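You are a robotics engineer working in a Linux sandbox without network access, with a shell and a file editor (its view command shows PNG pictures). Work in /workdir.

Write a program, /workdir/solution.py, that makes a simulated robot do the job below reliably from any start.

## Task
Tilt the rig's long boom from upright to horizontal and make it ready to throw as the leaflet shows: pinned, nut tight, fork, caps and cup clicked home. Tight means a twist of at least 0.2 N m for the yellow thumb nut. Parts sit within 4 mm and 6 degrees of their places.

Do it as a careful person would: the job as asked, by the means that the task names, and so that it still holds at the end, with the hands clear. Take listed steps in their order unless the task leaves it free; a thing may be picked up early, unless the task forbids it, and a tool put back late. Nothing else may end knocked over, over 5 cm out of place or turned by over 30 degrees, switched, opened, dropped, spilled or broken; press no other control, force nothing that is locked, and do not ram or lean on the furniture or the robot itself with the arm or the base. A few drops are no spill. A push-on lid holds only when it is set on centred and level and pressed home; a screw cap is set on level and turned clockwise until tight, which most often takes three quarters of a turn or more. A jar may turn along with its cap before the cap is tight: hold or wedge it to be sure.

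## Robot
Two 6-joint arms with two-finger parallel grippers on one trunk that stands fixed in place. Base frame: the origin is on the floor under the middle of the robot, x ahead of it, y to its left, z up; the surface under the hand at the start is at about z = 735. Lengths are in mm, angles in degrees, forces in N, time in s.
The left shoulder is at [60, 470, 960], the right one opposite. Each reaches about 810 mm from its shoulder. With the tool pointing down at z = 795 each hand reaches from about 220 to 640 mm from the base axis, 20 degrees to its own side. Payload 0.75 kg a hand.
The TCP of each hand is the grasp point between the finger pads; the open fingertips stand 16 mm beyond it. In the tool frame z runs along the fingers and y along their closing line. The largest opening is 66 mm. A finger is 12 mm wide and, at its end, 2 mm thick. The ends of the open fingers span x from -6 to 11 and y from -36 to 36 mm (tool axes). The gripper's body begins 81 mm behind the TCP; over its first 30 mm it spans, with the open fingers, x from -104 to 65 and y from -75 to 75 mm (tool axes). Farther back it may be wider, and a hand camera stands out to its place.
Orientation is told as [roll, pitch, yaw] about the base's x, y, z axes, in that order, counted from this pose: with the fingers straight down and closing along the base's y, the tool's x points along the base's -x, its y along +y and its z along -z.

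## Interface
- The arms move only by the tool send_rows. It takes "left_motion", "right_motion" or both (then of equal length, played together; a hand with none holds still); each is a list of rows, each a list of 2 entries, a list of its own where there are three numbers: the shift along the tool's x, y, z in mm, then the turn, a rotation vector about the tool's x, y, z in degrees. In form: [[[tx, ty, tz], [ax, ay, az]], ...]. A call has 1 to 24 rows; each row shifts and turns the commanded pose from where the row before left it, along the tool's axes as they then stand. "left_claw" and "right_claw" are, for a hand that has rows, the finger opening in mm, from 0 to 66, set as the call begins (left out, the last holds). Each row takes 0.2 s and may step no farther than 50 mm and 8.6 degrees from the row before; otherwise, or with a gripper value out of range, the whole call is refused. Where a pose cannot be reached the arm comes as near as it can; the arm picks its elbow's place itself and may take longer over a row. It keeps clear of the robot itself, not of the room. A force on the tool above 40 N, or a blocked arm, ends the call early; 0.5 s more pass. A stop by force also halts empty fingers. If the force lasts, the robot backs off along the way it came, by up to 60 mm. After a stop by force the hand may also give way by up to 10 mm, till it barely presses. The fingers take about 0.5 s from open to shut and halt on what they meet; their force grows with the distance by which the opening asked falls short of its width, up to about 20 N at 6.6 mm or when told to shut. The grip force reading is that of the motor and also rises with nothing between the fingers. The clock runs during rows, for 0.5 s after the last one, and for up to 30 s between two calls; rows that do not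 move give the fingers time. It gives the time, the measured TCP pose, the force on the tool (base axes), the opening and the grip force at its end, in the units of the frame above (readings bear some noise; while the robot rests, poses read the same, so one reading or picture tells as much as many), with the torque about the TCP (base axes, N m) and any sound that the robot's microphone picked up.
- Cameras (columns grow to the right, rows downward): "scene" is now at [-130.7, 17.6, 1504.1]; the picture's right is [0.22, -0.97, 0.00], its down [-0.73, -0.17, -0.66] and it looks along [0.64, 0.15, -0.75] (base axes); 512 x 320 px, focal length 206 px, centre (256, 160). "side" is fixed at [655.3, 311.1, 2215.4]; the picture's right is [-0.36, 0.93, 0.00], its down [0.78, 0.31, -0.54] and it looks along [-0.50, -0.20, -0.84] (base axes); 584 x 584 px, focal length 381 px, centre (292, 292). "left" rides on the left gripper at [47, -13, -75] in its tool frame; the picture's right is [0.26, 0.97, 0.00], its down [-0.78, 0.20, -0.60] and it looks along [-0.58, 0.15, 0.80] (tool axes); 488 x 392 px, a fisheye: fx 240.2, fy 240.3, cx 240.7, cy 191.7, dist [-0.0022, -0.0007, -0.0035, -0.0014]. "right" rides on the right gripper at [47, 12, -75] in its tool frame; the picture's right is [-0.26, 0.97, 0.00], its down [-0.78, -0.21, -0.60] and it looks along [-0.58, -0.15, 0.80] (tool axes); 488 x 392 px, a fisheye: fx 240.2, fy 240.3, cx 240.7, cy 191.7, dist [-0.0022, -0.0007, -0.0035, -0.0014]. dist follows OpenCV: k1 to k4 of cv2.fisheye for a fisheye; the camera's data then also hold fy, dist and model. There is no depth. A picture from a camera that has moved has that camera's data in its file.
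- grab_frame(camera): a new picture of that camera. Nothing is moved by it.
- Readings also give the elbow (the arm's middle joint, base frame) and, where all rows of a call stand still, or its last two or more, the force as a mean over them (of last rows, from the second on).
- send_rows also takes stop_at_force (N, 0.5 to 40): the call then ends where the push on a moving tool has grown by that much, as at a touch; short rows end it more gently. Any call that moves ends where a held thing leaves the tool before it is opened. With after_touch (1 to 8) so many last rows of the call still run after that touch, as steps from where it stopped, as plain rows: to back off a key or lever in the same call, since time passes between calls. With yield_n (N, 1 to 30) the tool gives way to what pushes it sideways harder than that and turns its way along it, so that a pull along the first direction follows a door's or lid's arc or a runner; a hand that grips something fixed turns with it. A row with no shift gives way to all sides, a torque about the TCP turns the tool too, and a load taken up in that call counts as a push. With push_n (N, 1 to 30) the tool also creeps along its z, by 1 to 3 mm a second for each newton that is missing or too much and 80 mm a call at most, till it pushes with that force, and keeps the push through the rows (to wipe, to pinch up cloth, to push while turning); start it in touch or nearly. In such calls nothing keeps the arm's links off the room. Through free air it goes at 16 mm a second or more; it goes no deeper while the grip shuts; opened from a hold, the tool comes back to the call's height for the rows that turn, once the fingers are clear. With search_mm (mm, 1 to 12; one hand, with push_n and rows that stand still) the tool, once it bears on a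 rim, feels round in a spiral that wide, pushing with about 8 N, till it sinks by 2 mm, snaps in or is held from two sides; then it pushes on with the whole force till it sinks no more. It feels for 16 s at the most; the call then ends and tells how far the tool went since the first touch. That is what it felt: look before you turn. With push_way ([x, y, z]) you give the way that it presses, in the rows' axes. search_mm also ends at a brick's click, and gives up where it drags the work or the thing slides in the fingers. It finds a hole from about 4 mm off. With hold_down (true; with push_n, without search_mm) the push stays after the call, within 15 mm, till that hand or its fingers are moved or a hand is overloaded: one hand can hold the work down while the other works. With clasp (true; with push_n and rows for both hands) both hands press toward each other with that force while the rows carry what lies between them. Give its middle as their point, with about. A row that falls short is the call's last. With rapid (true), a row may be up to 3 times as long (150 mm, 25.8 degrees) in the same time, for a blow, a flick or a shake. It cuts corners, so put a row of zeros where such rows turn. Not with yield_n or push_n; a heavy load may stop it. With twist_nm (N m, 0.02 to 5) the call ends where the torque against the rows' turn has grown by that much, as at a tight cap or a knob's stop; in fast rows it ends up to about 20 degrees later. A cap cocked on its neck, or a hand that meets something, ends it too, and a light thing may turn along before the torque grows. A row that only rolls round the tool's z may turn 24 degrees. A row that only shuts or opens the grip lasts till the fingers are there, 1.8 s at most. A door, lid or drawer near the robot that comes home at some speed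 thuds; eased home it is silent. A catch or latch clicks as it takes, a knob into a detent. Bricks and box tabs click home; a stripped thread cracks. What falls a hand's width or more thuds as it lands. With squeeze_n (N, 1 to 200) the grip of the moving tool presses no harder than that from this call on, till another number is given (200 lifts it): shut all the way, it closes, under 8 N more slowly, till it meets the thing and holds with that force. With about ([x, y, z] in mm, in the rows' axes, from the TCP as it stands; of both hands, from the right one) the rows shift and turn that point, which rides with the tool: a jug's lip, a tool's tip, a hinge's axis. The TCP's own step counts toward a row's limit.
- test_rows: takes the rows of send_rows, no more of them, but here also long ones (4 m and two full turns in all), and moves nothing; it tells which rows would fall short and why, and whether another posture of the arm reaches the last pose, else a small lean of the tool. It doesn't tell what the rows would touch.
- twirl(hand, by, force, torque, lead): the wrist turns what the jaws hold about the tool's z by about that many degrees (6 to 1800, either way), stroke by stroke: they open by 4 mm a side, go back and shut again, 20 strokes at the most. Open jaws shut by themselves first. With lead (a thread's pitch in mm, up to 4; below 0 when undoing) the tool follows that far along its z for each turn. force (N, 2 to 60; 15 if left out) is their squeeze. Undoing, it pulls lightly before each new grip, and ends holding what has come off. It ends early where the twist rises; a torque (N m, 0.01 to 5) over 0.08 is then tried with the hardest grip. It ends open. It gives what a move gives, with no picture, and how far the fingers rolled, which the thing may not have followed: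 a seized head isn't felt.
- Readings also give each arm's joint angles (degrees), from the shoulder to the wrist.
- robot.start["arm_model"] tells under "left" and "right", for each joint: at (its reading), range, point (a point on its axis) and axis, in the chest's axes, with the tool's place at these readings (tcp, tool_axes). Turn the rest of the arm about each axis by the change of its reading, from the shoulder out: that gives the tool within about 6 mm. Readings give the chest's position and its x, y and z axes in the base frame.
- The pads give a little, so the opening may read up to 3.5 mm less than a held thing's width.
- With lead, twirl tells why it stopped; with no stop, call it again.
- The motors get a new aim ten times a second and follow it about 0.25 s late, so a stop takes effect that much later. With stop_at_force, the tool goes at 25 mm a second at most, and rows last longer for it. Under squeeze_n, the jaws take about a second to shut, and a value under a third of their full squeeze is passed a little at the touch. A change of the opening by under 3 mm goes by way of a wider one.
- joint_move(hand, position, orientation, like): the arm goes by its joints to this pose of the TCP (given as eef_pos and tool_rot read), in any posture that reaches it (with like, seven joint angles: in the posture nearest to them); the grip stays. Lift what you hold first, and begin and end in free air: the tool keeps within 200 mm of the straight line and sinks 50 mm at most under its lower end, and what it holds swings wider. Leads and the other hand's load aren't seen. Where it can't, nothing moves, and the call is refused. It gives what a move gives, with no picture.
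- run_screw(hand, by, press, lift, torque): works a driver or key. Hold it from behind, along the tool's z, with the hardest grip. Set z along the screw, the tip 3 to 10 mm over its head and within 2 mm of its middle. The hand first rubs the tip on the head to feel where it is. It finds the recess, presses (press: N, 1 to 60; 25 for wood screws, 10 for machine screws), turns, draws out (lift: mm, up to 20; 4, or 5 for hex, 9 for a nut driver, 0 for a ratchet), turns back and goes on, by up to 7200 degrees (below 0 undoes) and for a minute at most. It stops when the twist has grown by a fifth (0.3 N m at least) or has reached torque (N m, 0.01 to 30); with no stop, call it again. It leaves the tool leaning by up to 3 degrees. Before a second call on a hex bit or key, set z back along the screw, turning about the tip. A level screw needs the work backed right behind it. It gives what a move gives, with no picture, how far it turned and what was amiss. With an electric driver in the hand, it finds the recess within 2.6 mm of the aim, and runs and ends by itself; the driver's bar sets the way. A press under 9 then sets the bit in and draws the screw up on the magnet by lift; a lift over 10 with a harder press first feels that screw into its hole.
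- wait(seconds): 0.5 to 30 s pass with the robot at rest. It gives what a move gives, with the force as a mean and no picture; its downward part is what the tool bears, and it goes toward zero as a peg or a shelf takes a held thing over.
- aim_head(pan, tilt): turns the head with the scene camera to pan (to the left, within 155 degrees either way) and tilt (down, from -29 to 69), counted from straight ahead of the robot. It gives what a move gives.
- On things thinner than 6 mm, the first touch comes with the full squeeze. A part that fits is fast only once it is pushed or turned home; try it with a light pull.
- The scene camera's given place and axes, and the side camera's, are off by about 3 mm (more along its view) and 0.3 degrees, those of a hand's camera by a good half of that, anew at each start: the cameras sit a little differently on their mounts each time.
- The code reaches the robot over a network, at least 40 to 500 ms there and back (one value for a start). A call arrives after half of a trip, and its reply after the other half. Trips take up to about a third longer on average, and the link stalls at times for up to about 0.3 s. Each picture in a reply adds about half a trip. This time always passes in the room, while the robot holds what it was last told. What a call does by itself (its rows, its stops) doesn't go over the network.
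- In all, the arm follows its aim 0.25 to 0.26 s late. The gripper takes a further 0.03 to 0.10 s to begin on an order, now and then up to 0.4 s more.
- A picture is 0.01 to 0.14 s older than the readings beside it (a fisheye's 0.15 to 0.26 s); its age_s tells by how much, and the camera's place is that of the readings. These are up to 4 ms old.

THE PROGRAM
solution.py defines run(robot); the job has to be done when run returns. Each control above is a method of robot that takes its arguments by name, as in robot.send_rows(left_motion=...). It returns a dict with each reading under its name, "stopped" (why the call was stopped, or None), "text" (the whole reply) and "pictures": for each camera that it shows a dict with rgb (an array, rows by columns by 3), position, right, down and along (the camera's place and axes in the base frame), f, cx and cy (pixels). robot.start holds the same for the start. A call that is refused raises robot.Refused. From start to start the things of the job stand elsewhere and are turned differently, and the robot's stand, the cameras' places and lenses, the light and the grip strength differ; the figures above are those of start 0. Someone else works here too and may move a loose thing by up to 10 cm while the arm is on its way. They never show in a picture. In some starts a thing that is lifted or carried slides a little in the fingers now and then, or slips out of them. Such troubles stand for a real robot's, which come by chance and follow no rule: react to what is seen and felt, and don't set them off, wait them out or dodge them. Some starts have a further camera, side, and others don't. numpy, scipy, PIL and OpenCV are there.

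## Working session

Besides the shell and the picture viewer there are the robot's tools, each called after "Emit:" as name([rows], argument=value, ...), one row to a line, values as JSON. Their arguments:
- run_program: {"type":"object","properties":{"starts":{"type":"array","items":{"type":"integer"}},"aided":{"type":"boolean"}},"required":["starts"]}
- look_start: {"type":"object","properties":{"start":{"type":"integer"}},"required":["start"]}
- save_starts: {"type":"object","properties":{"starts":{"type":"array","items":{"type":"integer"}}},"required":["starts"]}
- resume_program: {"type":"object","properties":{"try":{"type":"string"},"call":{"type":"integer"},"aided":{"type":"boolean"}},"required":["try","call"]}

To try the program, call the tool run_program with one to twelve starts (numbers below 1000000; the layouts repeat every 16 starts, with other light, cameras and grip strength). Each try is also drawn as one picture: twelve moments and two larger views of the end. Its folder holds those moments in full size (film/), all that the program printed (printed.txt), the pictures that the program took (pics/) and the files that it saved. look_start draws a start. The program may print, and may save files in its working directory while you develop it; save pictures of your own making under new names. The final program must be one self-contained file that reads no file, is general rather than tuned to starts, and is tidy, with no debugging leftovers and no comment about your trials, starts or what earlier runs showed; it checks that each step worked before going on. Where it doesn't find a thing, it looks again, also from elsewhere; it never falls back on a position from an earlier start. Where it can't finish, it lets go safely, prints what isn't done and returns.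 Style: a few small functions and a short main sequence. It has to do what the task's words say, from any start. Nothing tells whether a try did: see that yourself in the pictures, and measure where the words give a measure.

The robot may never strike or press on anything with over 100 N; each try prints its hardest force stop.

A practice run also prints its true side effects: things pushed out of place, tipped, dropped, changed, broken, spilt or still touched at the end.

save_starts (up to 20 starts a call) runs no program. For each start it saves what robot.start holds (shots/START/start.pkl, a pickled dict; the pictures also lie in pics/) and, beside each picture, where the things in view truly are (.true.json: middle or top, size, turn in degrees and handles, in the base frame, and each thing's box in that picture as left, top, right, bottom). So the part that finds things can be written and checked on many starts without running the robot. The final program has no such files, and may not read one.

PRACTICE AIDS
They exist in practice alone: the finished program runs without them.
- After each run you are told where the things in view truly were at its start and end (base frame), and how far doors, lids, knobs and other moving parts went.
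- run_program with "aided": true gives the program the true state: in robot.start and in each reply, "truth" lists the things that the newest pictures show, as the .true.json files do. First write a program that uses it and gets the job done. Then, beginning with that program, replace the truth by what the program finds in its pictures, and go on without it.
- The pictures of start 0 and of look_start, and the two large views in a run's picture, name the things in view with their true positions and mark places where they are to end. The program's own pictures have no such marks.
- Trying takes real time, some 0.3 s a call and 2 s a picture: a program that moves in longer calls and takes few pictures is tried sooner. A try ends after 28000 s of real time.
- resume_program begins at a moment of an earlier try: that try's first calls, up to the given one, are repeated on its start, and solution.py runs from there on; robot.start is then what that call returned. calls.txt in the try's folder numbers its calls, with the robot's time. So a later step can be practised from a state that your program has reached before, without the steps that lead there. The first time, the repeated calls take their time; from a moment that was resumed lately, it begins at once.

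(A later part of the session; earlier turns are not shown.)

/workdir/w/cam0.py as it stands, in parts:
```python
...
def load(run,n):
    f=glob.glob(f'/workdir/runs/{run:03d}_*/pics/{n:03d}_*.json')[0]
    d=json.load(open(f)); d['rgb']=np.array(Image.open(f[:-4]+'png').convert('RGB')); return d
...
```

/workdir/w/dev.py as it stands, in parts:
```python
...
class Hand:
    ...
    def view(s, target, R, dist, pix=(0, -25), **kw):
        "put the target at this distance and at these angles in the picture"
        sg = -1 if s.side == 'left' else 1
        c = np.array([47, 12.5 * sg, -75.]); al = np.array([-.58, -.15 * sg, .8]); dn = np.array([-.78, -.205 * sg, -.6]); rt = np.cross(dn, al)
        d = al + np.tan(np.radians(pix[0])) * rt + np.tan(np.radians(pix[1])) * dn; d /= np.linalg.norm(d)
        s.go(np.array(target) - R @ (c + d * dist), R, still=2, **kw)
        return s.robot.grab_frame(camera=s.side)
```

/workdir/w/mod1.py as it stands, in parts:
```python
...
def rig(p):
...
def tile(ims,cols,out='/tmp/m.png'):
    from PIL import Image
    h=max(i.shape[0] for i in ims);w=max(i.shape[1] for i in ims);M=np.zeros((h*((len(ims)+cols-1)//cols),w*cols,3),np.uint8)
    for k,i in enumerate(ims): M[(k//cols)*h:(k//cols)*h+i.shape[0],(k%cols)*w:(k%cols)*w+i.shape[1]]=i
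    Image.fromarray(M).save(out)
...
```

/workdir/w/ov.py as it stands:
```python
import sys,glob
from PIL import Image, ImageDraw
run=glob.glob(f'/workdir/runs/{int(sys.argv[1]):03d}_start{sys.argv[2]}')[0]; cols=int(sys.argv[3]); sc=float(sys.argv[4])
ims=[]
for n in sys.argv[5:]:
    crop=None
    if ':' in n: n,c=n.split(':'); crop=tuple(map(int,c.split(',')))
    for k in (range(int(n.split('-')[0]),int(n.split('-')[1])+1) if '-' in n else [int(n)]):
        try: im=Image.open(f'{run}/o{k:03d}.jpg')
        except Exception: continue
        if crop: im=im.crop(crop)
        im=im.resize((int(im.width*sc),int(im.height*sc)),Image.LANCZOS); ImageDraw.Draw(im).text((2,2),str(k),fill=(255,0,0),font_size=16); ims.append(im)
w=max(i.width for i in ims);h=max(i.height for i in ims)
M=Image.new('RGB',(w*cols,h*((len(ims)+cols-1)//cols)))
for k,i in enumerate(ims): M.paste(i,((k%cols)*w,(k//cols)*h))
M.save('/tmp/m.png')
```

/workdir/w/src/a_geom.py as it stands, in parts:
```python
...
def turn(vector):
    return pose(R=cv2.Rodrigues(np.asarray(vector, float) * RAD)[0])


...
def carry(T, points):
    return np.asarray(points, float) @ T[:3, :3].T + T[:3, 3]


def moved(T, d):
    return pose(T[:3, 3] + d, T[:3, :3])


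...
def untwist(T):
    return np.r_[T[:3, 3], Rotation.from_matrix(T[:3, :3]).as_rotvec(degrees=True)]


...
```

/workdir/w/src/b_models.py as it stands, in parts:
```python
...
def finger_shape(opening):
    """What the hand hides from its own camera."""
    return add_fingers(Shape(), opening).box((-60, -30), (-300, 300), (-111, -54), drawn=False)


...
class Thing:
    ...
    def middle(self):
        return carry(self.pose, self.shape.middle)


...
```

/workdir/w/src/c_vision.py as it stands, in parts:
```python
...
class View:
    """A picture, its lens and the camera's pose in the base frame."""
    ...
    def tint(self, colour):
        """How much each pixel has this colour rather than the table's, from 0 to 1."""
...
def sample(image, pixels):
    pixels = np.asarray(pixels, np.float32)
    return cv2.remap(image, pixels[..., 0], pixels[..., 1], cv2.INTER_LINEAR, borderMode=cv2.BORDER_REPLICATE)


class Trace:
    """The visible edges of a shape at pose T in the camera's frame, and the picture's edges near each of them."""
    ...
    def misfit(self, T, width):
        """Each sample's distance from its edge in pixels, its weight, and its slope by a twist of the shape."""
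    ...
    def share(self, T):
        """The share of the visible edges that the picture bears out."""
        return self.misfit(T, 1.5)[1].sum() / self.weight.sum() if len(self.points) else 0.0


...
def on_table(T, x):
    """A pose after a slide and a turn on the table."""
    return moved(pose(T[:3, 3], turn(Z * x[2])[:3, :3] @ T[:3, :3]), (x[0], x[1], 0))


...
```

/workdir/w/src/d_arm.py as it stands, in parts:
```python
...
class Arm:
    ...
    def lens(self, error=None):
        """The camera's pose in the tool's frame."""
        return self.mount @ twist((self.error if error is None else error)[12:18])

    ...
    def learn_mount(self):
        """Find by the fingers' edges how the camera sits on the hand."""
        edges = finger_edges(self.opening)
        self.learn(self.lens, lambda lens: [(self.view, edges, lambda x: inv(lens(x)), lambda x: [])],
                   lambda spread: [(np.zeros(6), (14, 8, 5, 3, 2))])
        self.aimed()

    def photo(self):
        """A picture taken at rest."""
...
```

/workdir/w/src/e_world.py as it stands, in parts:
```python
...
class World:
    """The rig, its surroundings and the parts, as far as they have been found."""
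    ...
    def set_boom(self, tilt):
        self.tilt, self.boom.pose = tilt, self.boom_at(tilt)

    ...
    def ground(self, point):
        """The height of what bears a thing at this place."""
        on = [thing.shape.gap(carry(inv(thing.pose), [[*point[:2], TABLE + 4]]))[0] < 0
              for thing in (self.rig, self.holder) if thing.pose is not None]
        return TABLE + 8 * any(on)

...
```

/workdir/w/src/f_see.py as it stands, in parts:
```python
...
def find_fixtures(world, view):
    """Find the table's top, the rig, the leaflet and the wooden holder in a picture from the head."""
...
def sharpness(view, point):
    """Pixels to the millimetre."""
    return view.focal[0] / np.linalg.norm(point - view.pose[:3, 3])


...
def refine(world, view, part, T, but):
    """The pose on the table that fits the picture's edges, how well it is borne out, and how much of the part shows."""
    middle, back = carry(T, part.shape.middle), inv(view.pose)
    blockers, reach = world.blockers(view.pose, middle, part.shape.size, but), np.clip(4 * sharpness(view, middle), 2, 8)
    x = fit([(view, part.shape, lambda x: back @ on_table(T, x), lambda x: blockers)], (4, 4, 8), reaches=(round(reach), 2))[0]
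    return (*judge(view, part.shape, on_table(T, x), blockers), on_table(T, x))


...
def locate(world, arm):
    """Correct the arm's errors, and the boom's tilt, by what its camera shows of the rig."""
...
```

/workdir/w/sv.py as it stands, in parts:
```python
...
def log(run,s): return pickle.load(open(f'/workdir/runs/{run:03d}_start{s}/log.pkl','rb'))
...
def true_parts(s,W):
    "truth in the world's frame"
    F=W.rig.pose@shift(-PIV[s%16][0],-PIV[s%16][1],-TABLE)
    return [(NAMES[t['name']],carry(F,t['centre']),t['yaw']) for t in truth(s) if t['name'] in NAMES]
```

```bash
cd /workdir; cat runs/008_*/trace.txt | cut -c1-260
```

```text
 vantage 0.26 0.4s
 locate 483 3.3s [-6.8  0.8  3.3 -1.2  0.1  0.9] tilt 54.96
look left 1 14.5s [-29.  19.  96.  -8.  39.   9.] for 0.04:3 pin 0.03:2 ext 0.05:6 cap 0.05:1 cap* 0.31:1 cup* 0.07:0 dis 0.03:1 dis 0.02:2 dis 0.02:2 nut* 0.21:1 bal* 0.03:7
 vantage 0.33 0.6s
 locate 602 0.3s [ 0.1  0.7 -0.2 -0.3 -0.2 -0.2] tilt 55.06
look left 2 9.1s [-41.  24.  91.  20.  42. -41.] for 0.04:3 pin 0.03:2 ext 0.05:6 cap* 0.09:2 cap* 0.29:2 cup 0.07:0 dis 0.03:1 dis 0.02:2 dis 0.02:2 nut* 0.19:1 bal* 0.11:6
 vantage 0.21 0.1s
 locate 518 2.8s [-3.8 -2.7  1.2  1.7  0.2 -2.2] tilt 54.96
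look right 3 11.1s [ 41.  48.  53.  37.  50. -28.] for 0.04:3 pin* 0.43:0 ext 0.05:6 cap* 0.42:1 cap 0.29:2 cup 0.07:0 dis 0.03:1 dis 0.02:2 nut* 0.19:1 bal 0.11:6
 vantage 0.25 0.2s
 locate 525 0.9s [ 0.5  0.8 -0.2 -0.2 -0.2  0.2] tilt 55.07
look right 4 10.4s [53. 53. 37. -0. 51. 69.] for 0.04:3 pin 0.43:0 ext 0.05:6 cap 0.42:1 cap* 0.28:3 cup* 0.18:0 dis 0.03:1 dis* 0.23:0 dis 0.02:2 nut* 0.19:1 bal 0.11:6
 vantage 0.31 0.8s
 vantage 0.30 0.8s
 locate 253 0.3s [ 0.   0.4  0.5 -0.1  0.1  0. ] tilt 55.15
look right 5 9.1s [52. 26. 75. -5. 70. 73.] for* 0.11:1 pin 0.43:0 ext* 0.11:4 cap* 0.42:1 cap* 0.28:3 cup* 0.30:0 dis 0.23:0 dis 0.02:2 nut 0.19:1 bal* 0.15:4
 vantage 0.29 0.7s
 vantage 0.26 0.8s
 locate 226 0.4s [ 0.5  0.2  0.3 -0.   0.1 -0. ] tilt 55.23
look right 6 7.6s [47. 19. 96. 25. 57. -1.] for* 0.11:1 pin 0.43:0 ext* 0.15:4 cap* 0.42:1 cap* 0.28:3 cup* 0.30:0 dis 0.02:2 nut* 0.19:1 bal 0.15:4
 vantage 0.22 0.7s
 vantage 0.20 0.7s
 locate 202 0.4s [ 0.   0.1  0.1 -0.  -0.  -0. ] tilt 55.27
look right 7 11.2s [51. 12. 99.  3. 62. 11.] for* 0.13:1 pin 0.43:0 ext* 0.15:4 cap* 0.42:1 cap 0.28:3 cup* 0.23:0 dis 0.02:2 nut 0.19:1 bal* 0.20:5
 vantage 0.24 0.6s
 vantage 0.25 0.7s
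 locate 265 0.6s [ 0.   0.1  0.1  0.  -0.   0. ] tilt 55.21
look right 8 11.8s [52. 39. 61.  5. 83.  7.] for* 0.13:1 pin 0.43:0 ext* 0.31:4 cap* 0.42:1 cap* 0.28:3 cup* 0.42:1 dis 0.02:2 nut* 0.19:1 bal 0.20:5
 vantage 0.33 0.8s
 vantage 0.16 0.6s
 locate 252 0.5s [-0.1 -0.1 -0.1  0.   0.2  0.1] tilt 55.08
look left 9 10.5s [-15.  15. 100.  -4.  61.  42.] for 0.13:1 pin 0.43:0 ext 0.31:4 cap 0.42:1 cap* 0.08:3 cup 0.42:1 dis* 0.17:1 nut* 0.15:1 bal 0.20:5
 vantage 0.31 0.8s
 vantage 0.14 0.4s
 locate 298 0.4s [-0.6 -0.1  0.5  0.1  0.1 -0.1] tilt 54.86
look left 10 12.4s [-25.  37.  62.   2.  91.  57.] for 0.13:1 pin* 0.43:0 ext 0.31:4 cap 0.42:1 cap* 0.23:2 dis* 0.17:1 nut* 0.16:1 bal 0.20:5
 vantage 0.12 0.6s
 vantage 0.20 0.7s
 locate 122 0.3s [-0.2  0.3 -0.1 -0.   0.  -0. ] tilt 54.86
look right 11 9.8s [ 26.  22.  87.   1.  70. -57.] for* 0.26:1 pin 0.43:0 ext 0.31:4 cap 0.42:1 cap 0.23:2 cup* 0.14:2 dis 0.17:1 nut* 0.16:1 bal* 0.28:5
 vantage 0.24 0.6s
 vantage 0.30 0.6s
 locate 290 0.3s [ 0.  -0.2  0.1 -0.1  0.   0.1] tilt 55.06
look right 12 9.7s [ 41.  46.  45.   4.  80. -31.] for 0.26:1 pin 0.43:0 ext* 0.18:4 cap* 0.34:0 cap 0.23:2 cup* 0.25:0 dis* 0.02:1 dis* 0.17:1 nut* 0.16:1 bal* 0.51:3
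 vantage 0.47 0.6s
 vantage 0.36 0.3s
 locate 285 0.2s [-0.  -0.1  0.3 -0.1  0.3  0.1] tilt 54.98
look left 13 6.5s [-39.  27.  88.  -1.  75. -19.] for 0.26:1 pin* 0.46:0 ext* 0.20:4 cap 0.34:0 cap* 0.18:2 cup 0.25:0 dis* 0.13:1 nut 0.16:1 bal 0.51:3
 vantage 0.31 0.5s
 vantage 0.24 0.4s
 locate 292 0.2s [-0.1  0.1 -0.1 -0.  -0.   0. ] tilt 54.97
look left 14 6.8s [-30.  24.  88.  -3.  65.  -7.] for 0.26:1 pin 0.46:0 ext* 0.20:4 cap 0.34:0 cap* 0.28:1 cup* 0.25:0 dis* 0.13:2 dis* 0.09:5 nut* 0.16:1 bal 0.51:3
 vantage 0.55 0.5s
 vantage 0.40 0.3s
 locate 400 0.3s [ 0.5  0.6  0.1 -0.1 -0.1 -0. ] tilt 55.04
look left 15 8.7s [-41.  21.  99.  15.  42. -65.] for 0.26:1 pin* 0.46:0 ext 0.20:4 cap* 0.34:0 cap* 0.26:3 cup 0.25:0 dis 0.13:2 nut 0.16:1 bal* 0.51:3
 vantage 0.29 0.4s
 vantage 0.20 0.2s
 locate 268 0.2s [ 0.2  0.9 -0.2 -0.   0.   0. ] tilt 54.91
look left 16 9.5s [-22.  16. 109. -19.  38. -31.] for 0.26:1 pin* 0.46:0 ext 0.20:4 cap* 0.34:0 cap* 0.23:1 cup 0.25:0 nut* 0.19:1 bal 0.51:3
 vantage 0.25 0.5s
 locate 476 2.6s [-2.2 -1.  -2.9 -1.4  2.5 -4. ] tilt 54.98
look left 1 13.2s [-27.   7. 114.  -8.  34.  10.] for* 0.12:1 pin* 0.50:0 ext* 0.20:4 cap* 0.37:1 cap* 0.02:254 cup* 0.23:1 dis 0.03:2 dis* 0.07:0 dis 0.03:2 nut* 0.13:1 bal 0.06:4
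 vantage 0.32 0.4s
 locate 644 0.3s [-0.3 -0.6 -0.6 -0.2 -0.3 -0.1] tilt 55.06
look left 2 11.5s [-43.  14. 107.  26.  38. -44.] for* 0.12:1 pin* 0.57:0 ext* 0.28:4 cap* 0.33:2 cap 0.02:254 cup* 0.23:1 dis 0.03:2 dis 0.07:0 dis 0.03:2 nut* 0.32:1 bal 0.06:4
 vantage 0.16 0.1s
 locate 315 3.2s [-3.2  7.1  0.9  1.5 -2.5  3.3] tilt 55.07
look right 3 14.0s [53. 34. 73.  2. 32. 36.] pin* 0.57:0 ext* 0.28:4 cap 0.33:2 cap 0.02:254 cup 0.23:1 dis 0.03:2 dis 0.07:0 dis 0.03:2 nut* 0.32:1 bal 0.06:4
 vantage 0.20 0.2s
 locate 400 0.4s [-1.2  0.9  0.5  0.1  0.1 -0.1] tilt 55.05
look right 4 10.7s [ 58.  47.  50.   2.  40. -13.] pin* 0.57:0 ext 0.28:4 cap 0.02:254 cup 0.23:1 dis 0.07:0 dis 0.03:2 nut* 0.32:1 bal 0.06:4
 vantage 0.36 1.0s
 vantage 0.38 0.7s
 locate 314 0.4s [ 0.9 -0.1 -0.5  0.   0.6  0.1] tilt 55.14
look right 5 11.1s [55. 41. 59. 15. 61. 13.] pin* 0.57:0 cap* 0.13:2 cap 0.02:254 cup* 0.23:1 dis* 0.14:1 dis 0.03:2 nut* 0.32:1 bal* 0.13:3
 vantage 0.28 0.7s
 vantage 0.33 0.9s
 locate 283 0.3s [ 0.  -0.2  0.1 -0.  -0.1 -0. ] tilt 55.13
look right 6 12.2s [56. 38. 62.  2. 56. 31.] pin* 0.57:0 ext* 0.16:4 cap* 0.10:2 cap 0.02:254 cup* 0.23:1 dis* 0.13:1 dis 0.03:2 nut* 0.32:1 bal* 0.10:3
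 vantage 0.31 0.9s
 vantage 0.30 1.1s
 locate 245 0.5s [ 0.3  0.1 -0.  -0.1 -0.2 -0.1] tilt 55.12
look right 7 12.2s [70. 51. 37. -5. 73. 40.] for* 0.06:1 pin* 0.57:0 ext* 0.16:4 cap* 0.14:1 cap 0.02:254 cup* 0.23:1 dis* 0.13:1 dis 0.03:2 nut* 0.32:1 bal* 0.16:4
 vantage 0.36 0.8s
 vantage 0.35 1.4s
 locate 261 0.4s [ 0.2 -0.  -0.4 -0.  -0.1 -0.1] tilt 55.21
look right 8 11.6s [ 71.  52.  35. -11.  81.  18.] for* 0.08:1 pin* 0.57:0 cap* 0.14:1 cap 0.02:254 cup* 0.23:1 dis* 0.13:1 dis 0.03:2 nut* 0.32:1 bal* 0.16:4
 vantage 0.26 0.7s
 vantage 0.32 1.0s
 locate 225 0.4s [ 0.3  0.   0.2 -0.1 -0.   0. ] tilt 55.21
look right 9 13.7s [ 63.  51.  37. -11.  83.  34.] for* 0.10:1 pin 0.57:0 ext* 0.07:4 cap* 0.13:1 cap 0.02:254 cup 0.23:1 dis* 0.16:1 dis 0.03:2 nut 0.32:1 bal* 0.12:3
 vantage 0.34 0.7s
 vantage 0.39 0.8s
 locate 194 0.3s [0.1 0.4 0.  0.  0.  0. ] tilt 55.17
look right 10 12.4s [53. 43. 54. -0. 87.  3.] pin 0.57:0 ext* 0.05:1 cap 0.13:1 cap 0.02:254 cup 0.23:1 dis 0.16:1 dis 0.03:2 nut 0.32:1 bal* 0.37:4
 vantage 0.21 0.7s
 vantage 0.23 0.7s
 locate 199 0.3s [-0.3 -0.1 -0.2 -0.1  0.1 -0. ] tilt 55.38
look right 11 10.8s [ 56.  29.  72.  -4.  72. -20.] for* 0.08:1 pin* 0.57:0 ext* 0.09:0 cap* 0.13:1 cap 0.02:254 cup* 0.23:1 dis* 0.16:1 dis 0.03:2 nut* 0.32:1 bal* 0.39:4
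 vantage 0.32 0.4s
 vantage 0.37 0.5s
 locate 183 0.3s [-0.1  0.1 -0.1 -0.   0.  -0. ] tilt 55.47
look right 12 11.0s [ 54.  31.  73.  -3.  70. -26.] for* 0.11:1 pin 0.57:0 ext* 0.10:0 cap* 0.08:3 cap 0.02:254 cup* 0.23:1 dis 0.16:1 dis 0.03:2 nut* 0.32:1 bal* 0.47:4
 vantage 0.29 0.4s
 vantage 0.35 0.5s
 locate 177 0.2s [-0.1  0.  -0.1 -0.   0.  -0. ] tilt 55.52
look right 13 10.3s [ 54.  33.  67.  -3.  77. -30.] for* 0.11:1 pin* 0.57:0 ext* 0.09:0 cap 0.08:3 cap 0.02:254 cup* 0.23:1 dis* 0.16:1 dis 0.03:2 nut 0.32:1 bal* 0.37:4
 vantage 0.23 0.6s
 vantage 0.39 0.7s
 locate 234 0.2s [-0.1  0.  -0.6  0.   0.   0. ] tilt 55.45
look right 14 10.4s [ 53.  34.  68.   5.  62. -45.] for* 0.08:1 pin* 0.57:0 ext* 0.12:5 cap 0.08:3 cap 0.02:254 cup* 0.23:1 dis 0.03:2 nut* 0.32:1 bal* 0.37:4
 vantage 0.26 0.5s
 vantage 0.32 0.6s
 locate 198 0.3s [-0.2  0.1 -0.1 -0.   0.   0. ] tilt 55.42
look right 15 10.1s [ 57.  42.  52.  -6.  84. -38.] pin 0.57:0 ext* 0.20:4 cap 0.08:3 cap 0.02:254 cup* 0.23:1 dis* 0.09:1 dis 0.03:2 nut 0.32:1 bal* 0.34:4
 vantage 0.27 0.5s
 vantage 0.30 0.4s
 locate 319 0.3s [ 0.4 -0.3 -0.  -0.1 -0.  -0.1] tilt 55.22
look right 16 12.1s [63. 44. 53.  0. 60. 28.] pin* 0.57:0 cap* 0.15:1 cap 0.02:254 cup* 0.23:1 dis* 0.14:0 dis 0.03:2 nut* 0.32:1 bal* 0.34:4
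```

```bash
cd /workdir; python w/ov.py 8 10 3 .62 1 5 6 9 10 14
```

```text
(no output)
```

View /tmp/m.png

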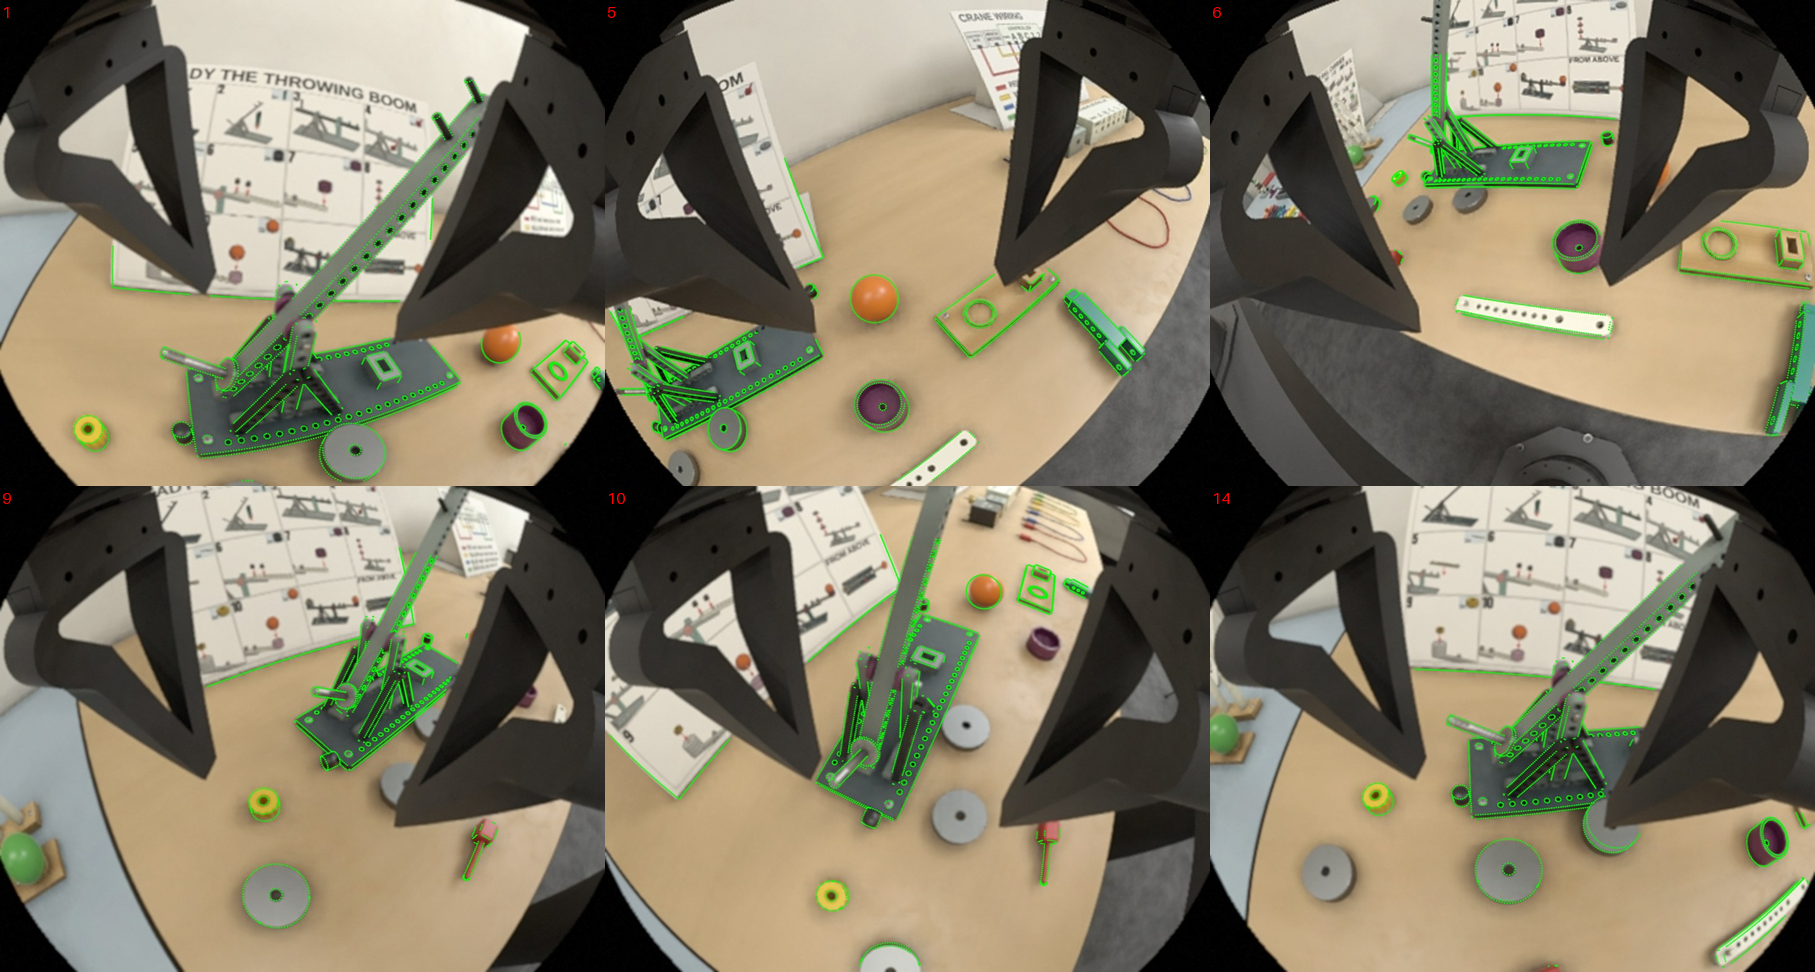

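```bash
cd /workdir/w; cat >> sv.py <<'E'
import f_see as S
class Replay:
    "a robot that hands out the logged pictures"
    def __init__(s,L): s.start=L[0][2]; s.L=L
    def grab_frame(s,camera): return s.pic
def replay(run,st):
    "world with fixtures and the located hand views of a run"
    f=f'/tmp/rep{run}_{st}.pkl'; L=log(run,st); R=Replay(L); arms={x:Arm(R,x) for x in ('left','right')}; W=World(list(arms.values()))
    pics=[(c,p,r) for n,k,r in L if n=='grab_frame' for c,p in r['pictures'].items()]
    try: (W.rig.pose,W.leaflet.pose,W.holder.pose,W.zone),P=pickle.load(open(f,'rb')); W.set_boom(55)
    except Exception:
        find_fixtures(W,View(pics[0][1])); P=[]
        for a in arms.values(): a.learn_mount()
        for c,p,r in pics[1:]:
            if c=='scene': continue
            a=arms[c]; R.pic=r; a.opening=r['state'][c+'_opening']; a.photo(); locate(W,a); P.append((a.view.pose,inv(a.lens()),round(a.opening)))
        pickle.dump(((W.rig.pose,W.leaflet.pose,W.holder.pose,W.zone),P),open(f,'wb'))
    V=[]
    for (c,p,r),(T,B,o) in zip([x for x in pics[1:] if x[0]!='scene'],P):
        v=View(p); v.pose=T; v.fingers=[(finger_shape(o),B,1.0)]; V.append(v)
    return W,V
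E
cat > /tmp/b.py <<'E'
from sv import *
ims=[]
for st,ks in ((10,(6,10,14)),(11,(3,8,13))):
    W,V=replay(8,st)
    for k in ks:
        v=V[k-1]; h,l=v.hues
        row=[v.rgb.astype(np.uint8)]+[np.dstack([(v.tint(c)*(.3+.7*v.free)*255).astype(np.uint8)]*3) for c in ((0.02,-0.04),(-.5,-.15))]
        ims+=[i[::-1,::-1][100:] for i in row]
tile(ims[:9],3)
tile([cv2.resize(i,None,fx=.62,fy=.62,interpolation=cv2.INTER_AREA) for i in ims],6)
E
python - < /tmp/b.py
```

```text
(no output)
```

View /tmp/m.png

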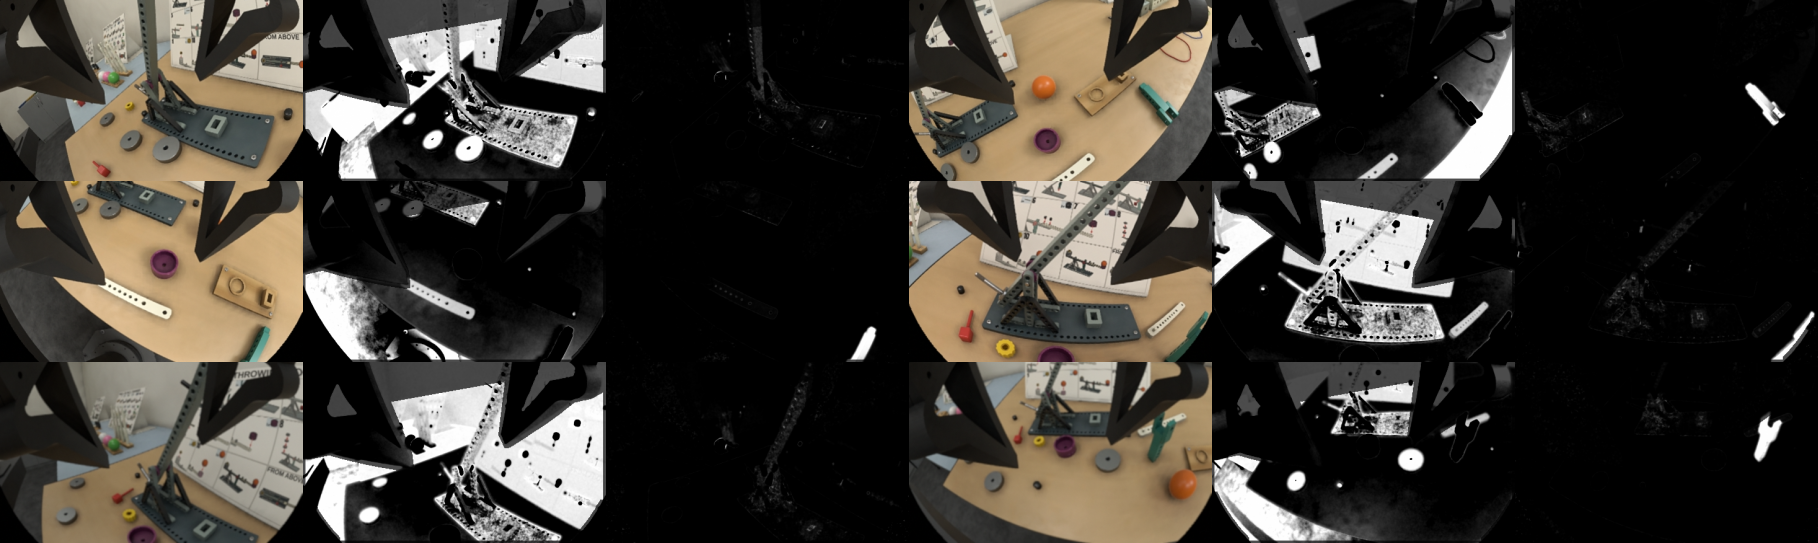

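```bash
cd /workdir/w; cat >> sv.py <<'E'
def place_truth(W,st):
    "set the parts at their true poses"
    free=list(W.parts); F=untwist(W.rig.pose)[5]
    for n,c,yaw in true_parts(st,W):
        p=[q for q in free if q.name==n][0]; free.remove(p); rest=p.rests[0]; y=yaw+F
        if n=='fork': 
            y+=90
            if c[2]<760: rest=p.rests[1]
        if n=='extension': y+=90
        if n=='pin': y+=90
        p.pose=turn(Z*y)@rest; p.pose=moved(p.pose,np.r_[(c-p.middle())[:2],W.ground(c)]); p.merit=.5
E
cat > /tmp/b.py <<'E'
from sv import *
import collections
R=collections.defaultdict(list)
for st in (10,11):
    W,V=replay(8,st); place_truth(W,st)
    for p in W.parts:
        if not p.round:
            c=[]
            for a in range(0,360,90):
                T=on_table(p.pose,(0,0,a)); T=moved(T,p.middle()-carry(T,p.shape.middle))
                c.append((sum(q*s for q,s,_ in [refine(W,v,p,T,[p]) for v in V[::2]]),a,T))
            print(p.name,[(round(x[0],1),x[1]) for x in c]); p.pose=max(c,key=lambda x:x[0])[2]
        for v in V:
            sc=sharpness(v,p.middle())
            if sc<.55: continue
            q,sh,T=refine(W,v,p,p.pose,[p])
            if sh<.8: continue
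            L=inv(v.pose)@T; tr=Trace(v,p.shape,L,[],2); off,w,_=tr.misfit(L,1.5); h,l=v.hues
            px=(tr.pixels-tr.normal*np.clip(2.2*sc,1,4))[tr.kind==1][None]
            R[p.name].append([q,tr.share(L),(q/tr.share(L))**2]+[w[tr.kind==k].sum()/max(tr.weight[tr.kind==k].sum(),1e-6) for k in (0,1,2)]+[np.median(off[(tr.kind==1)&(w>0)])/sc,*np.median(sample(h,px)[0],0),*np.percentile(sample(l,px),[15,85])])
np.set_printoptions(precision=2)
print('q share contrast | crease rim hole | bias | u v lo hi')
for n,r in R.items(): print(n,len(r),'\n',np.percentile(r,[5,50,95],axis=0))
E
python - < /tmp/b.py
```

```text
fork [(np.float64(0.0), 0), (np.float64(0.2), 90), (np.float64(0.0), 180), (np.float64(0.1), 270)]
pin [(np.float64(3.6), 0), (np.float64(0.0), 90), (np.float64(0.5), 180), (np.float64(0.0), 270)]
extension [(np.float64(2.7), 0), (np.float64(0.0), 90), (np.float64(2.3), 180), (np.float64(0.0), 270)]
fork [(np.float64(6.6), 0), (np.float64(1.7), 90), (np.float64(6.6), 180), (np.float64(1.7), 270)]
pin [(np.float64(8.9), 0), (np.float64(0.0), 90), (np.float64(2.3), 180), (np.float64(0.0), 270)]
extension [(np.float64(7.0), 0), (np.float64(0.0), 90), (np.float64(5.6), 180), (np.float64(0.1), 270)]
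q share contrast | crease rim hole | bias | u v lo hi
fork 34 
 [[ 0.02  0.1   0.04  0.17  0.08  0.07  0.03 -0.32 -0.24 -0.88 -0.49]
 [ 0.45  0.59  0.6   0.51  0.62  0.46  0.26 -0.25 -0.18 -0.59 -0.31]
 [ 0.54  0.67  0.68  0.62  0.74  0.56  0.45  0.15 -0.15 -0.47  0.09]]
pin 21 
 [[ 0.52  0.58  0.71  0.    0.58  0.   -0.02  0.58 -0.31 -0.8  -0.5 ]
 [ 0.75  0.82  0.87  0.51  0.85  0.    0.09  0.72 -0.21 -0.68 -0.38]
 [ 0.85  0.9   0.94  0.86  0.9   0.    0.34  0.92 -0.12 -0.37 -0.33]]
extension 25 
 [[ 0.5   0.52  0.51  0.57  0.37  0.78 -0.47  0.04 -0.12 -0.38  0.36]
 [ 0.52  0.6   0.76  0.67  0.48  0.83 -0.26  0.05 -0.11 -0.13  0.37]
 [ 0.78  0.89  1.08  0.87  0.89  0.89  0.11  0.05 -0.1   0.22  0.4 ]]
cap 57 
 [[ 0.12  0.29  0.19  0.27  0.26  0.   -0.21  0.07 -0.3  -1.45 -0.93]
 [ 0.55  0.68  0.64  0.48  0.69  0.    0.66  0.14 -0.21 -1.15 -0.67]
 [ 0.78  0.81  1.24  0.68  0.83  0.    1.15  0.18 -0.12 -0.99 -0.18]]
cup 36 
 [[ 0.32  0.53  0.31  0.26  0.42  0.58  0.26  0.32 -0.04 -1.07 -0.58]
 [ 0.52  0.61  0.71  0.51  0.56  0.74  0.67  0.42  0.09 -0.84 -0.53]
 [ 0.7   0.8   0.84  0.77  0.78  0.87  1.12  0.52  0.21 -0.72 -0.17]]
disc 70 
 [[ 0.31  0.5   0.32  0.5   0.45  0.52 -0.08  0.01 -0.11 -0.93 -0.33]
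 [ 0.46  0.64  0.55  0.8   0.62  0.7   0.05  0.04 -0.07 -0.76 -0.12]
 [ 0.58  0.71  0.86  0.92  0.7   0.83  0.38  0.08 -0.03 -0.43  0.12]]
nut 33 
 [[ 0.33  0.43  0.48  0.51  0.39  0.39  0.01  0.17 -1.06 -0.66 -0.12]
 [ 0.57  0.61  0.83  0.82  0.54  0.88  0.34  0.2  -0.88 -0.52 -0.06]
 [ 0.67  0.7   0.94  0.9   0.63  0.94  0.77  0.21 -0.63 -0.25 -0.03]]
ball 24 
 [[ 0.53  0.59  0.69  0.    0.59  0.    0.26  0.53 -0.77 -0.89 -0.36]
 [ 0.71  0.72  0.98  0.    0.72  0.    0.42  0.58 -0.71 -0.53 -0.31]
 [ 0.78  0.79  0.99  0.    0.79  0.    0.63  0.6  -0.54 -0.47 -0.08]]
```

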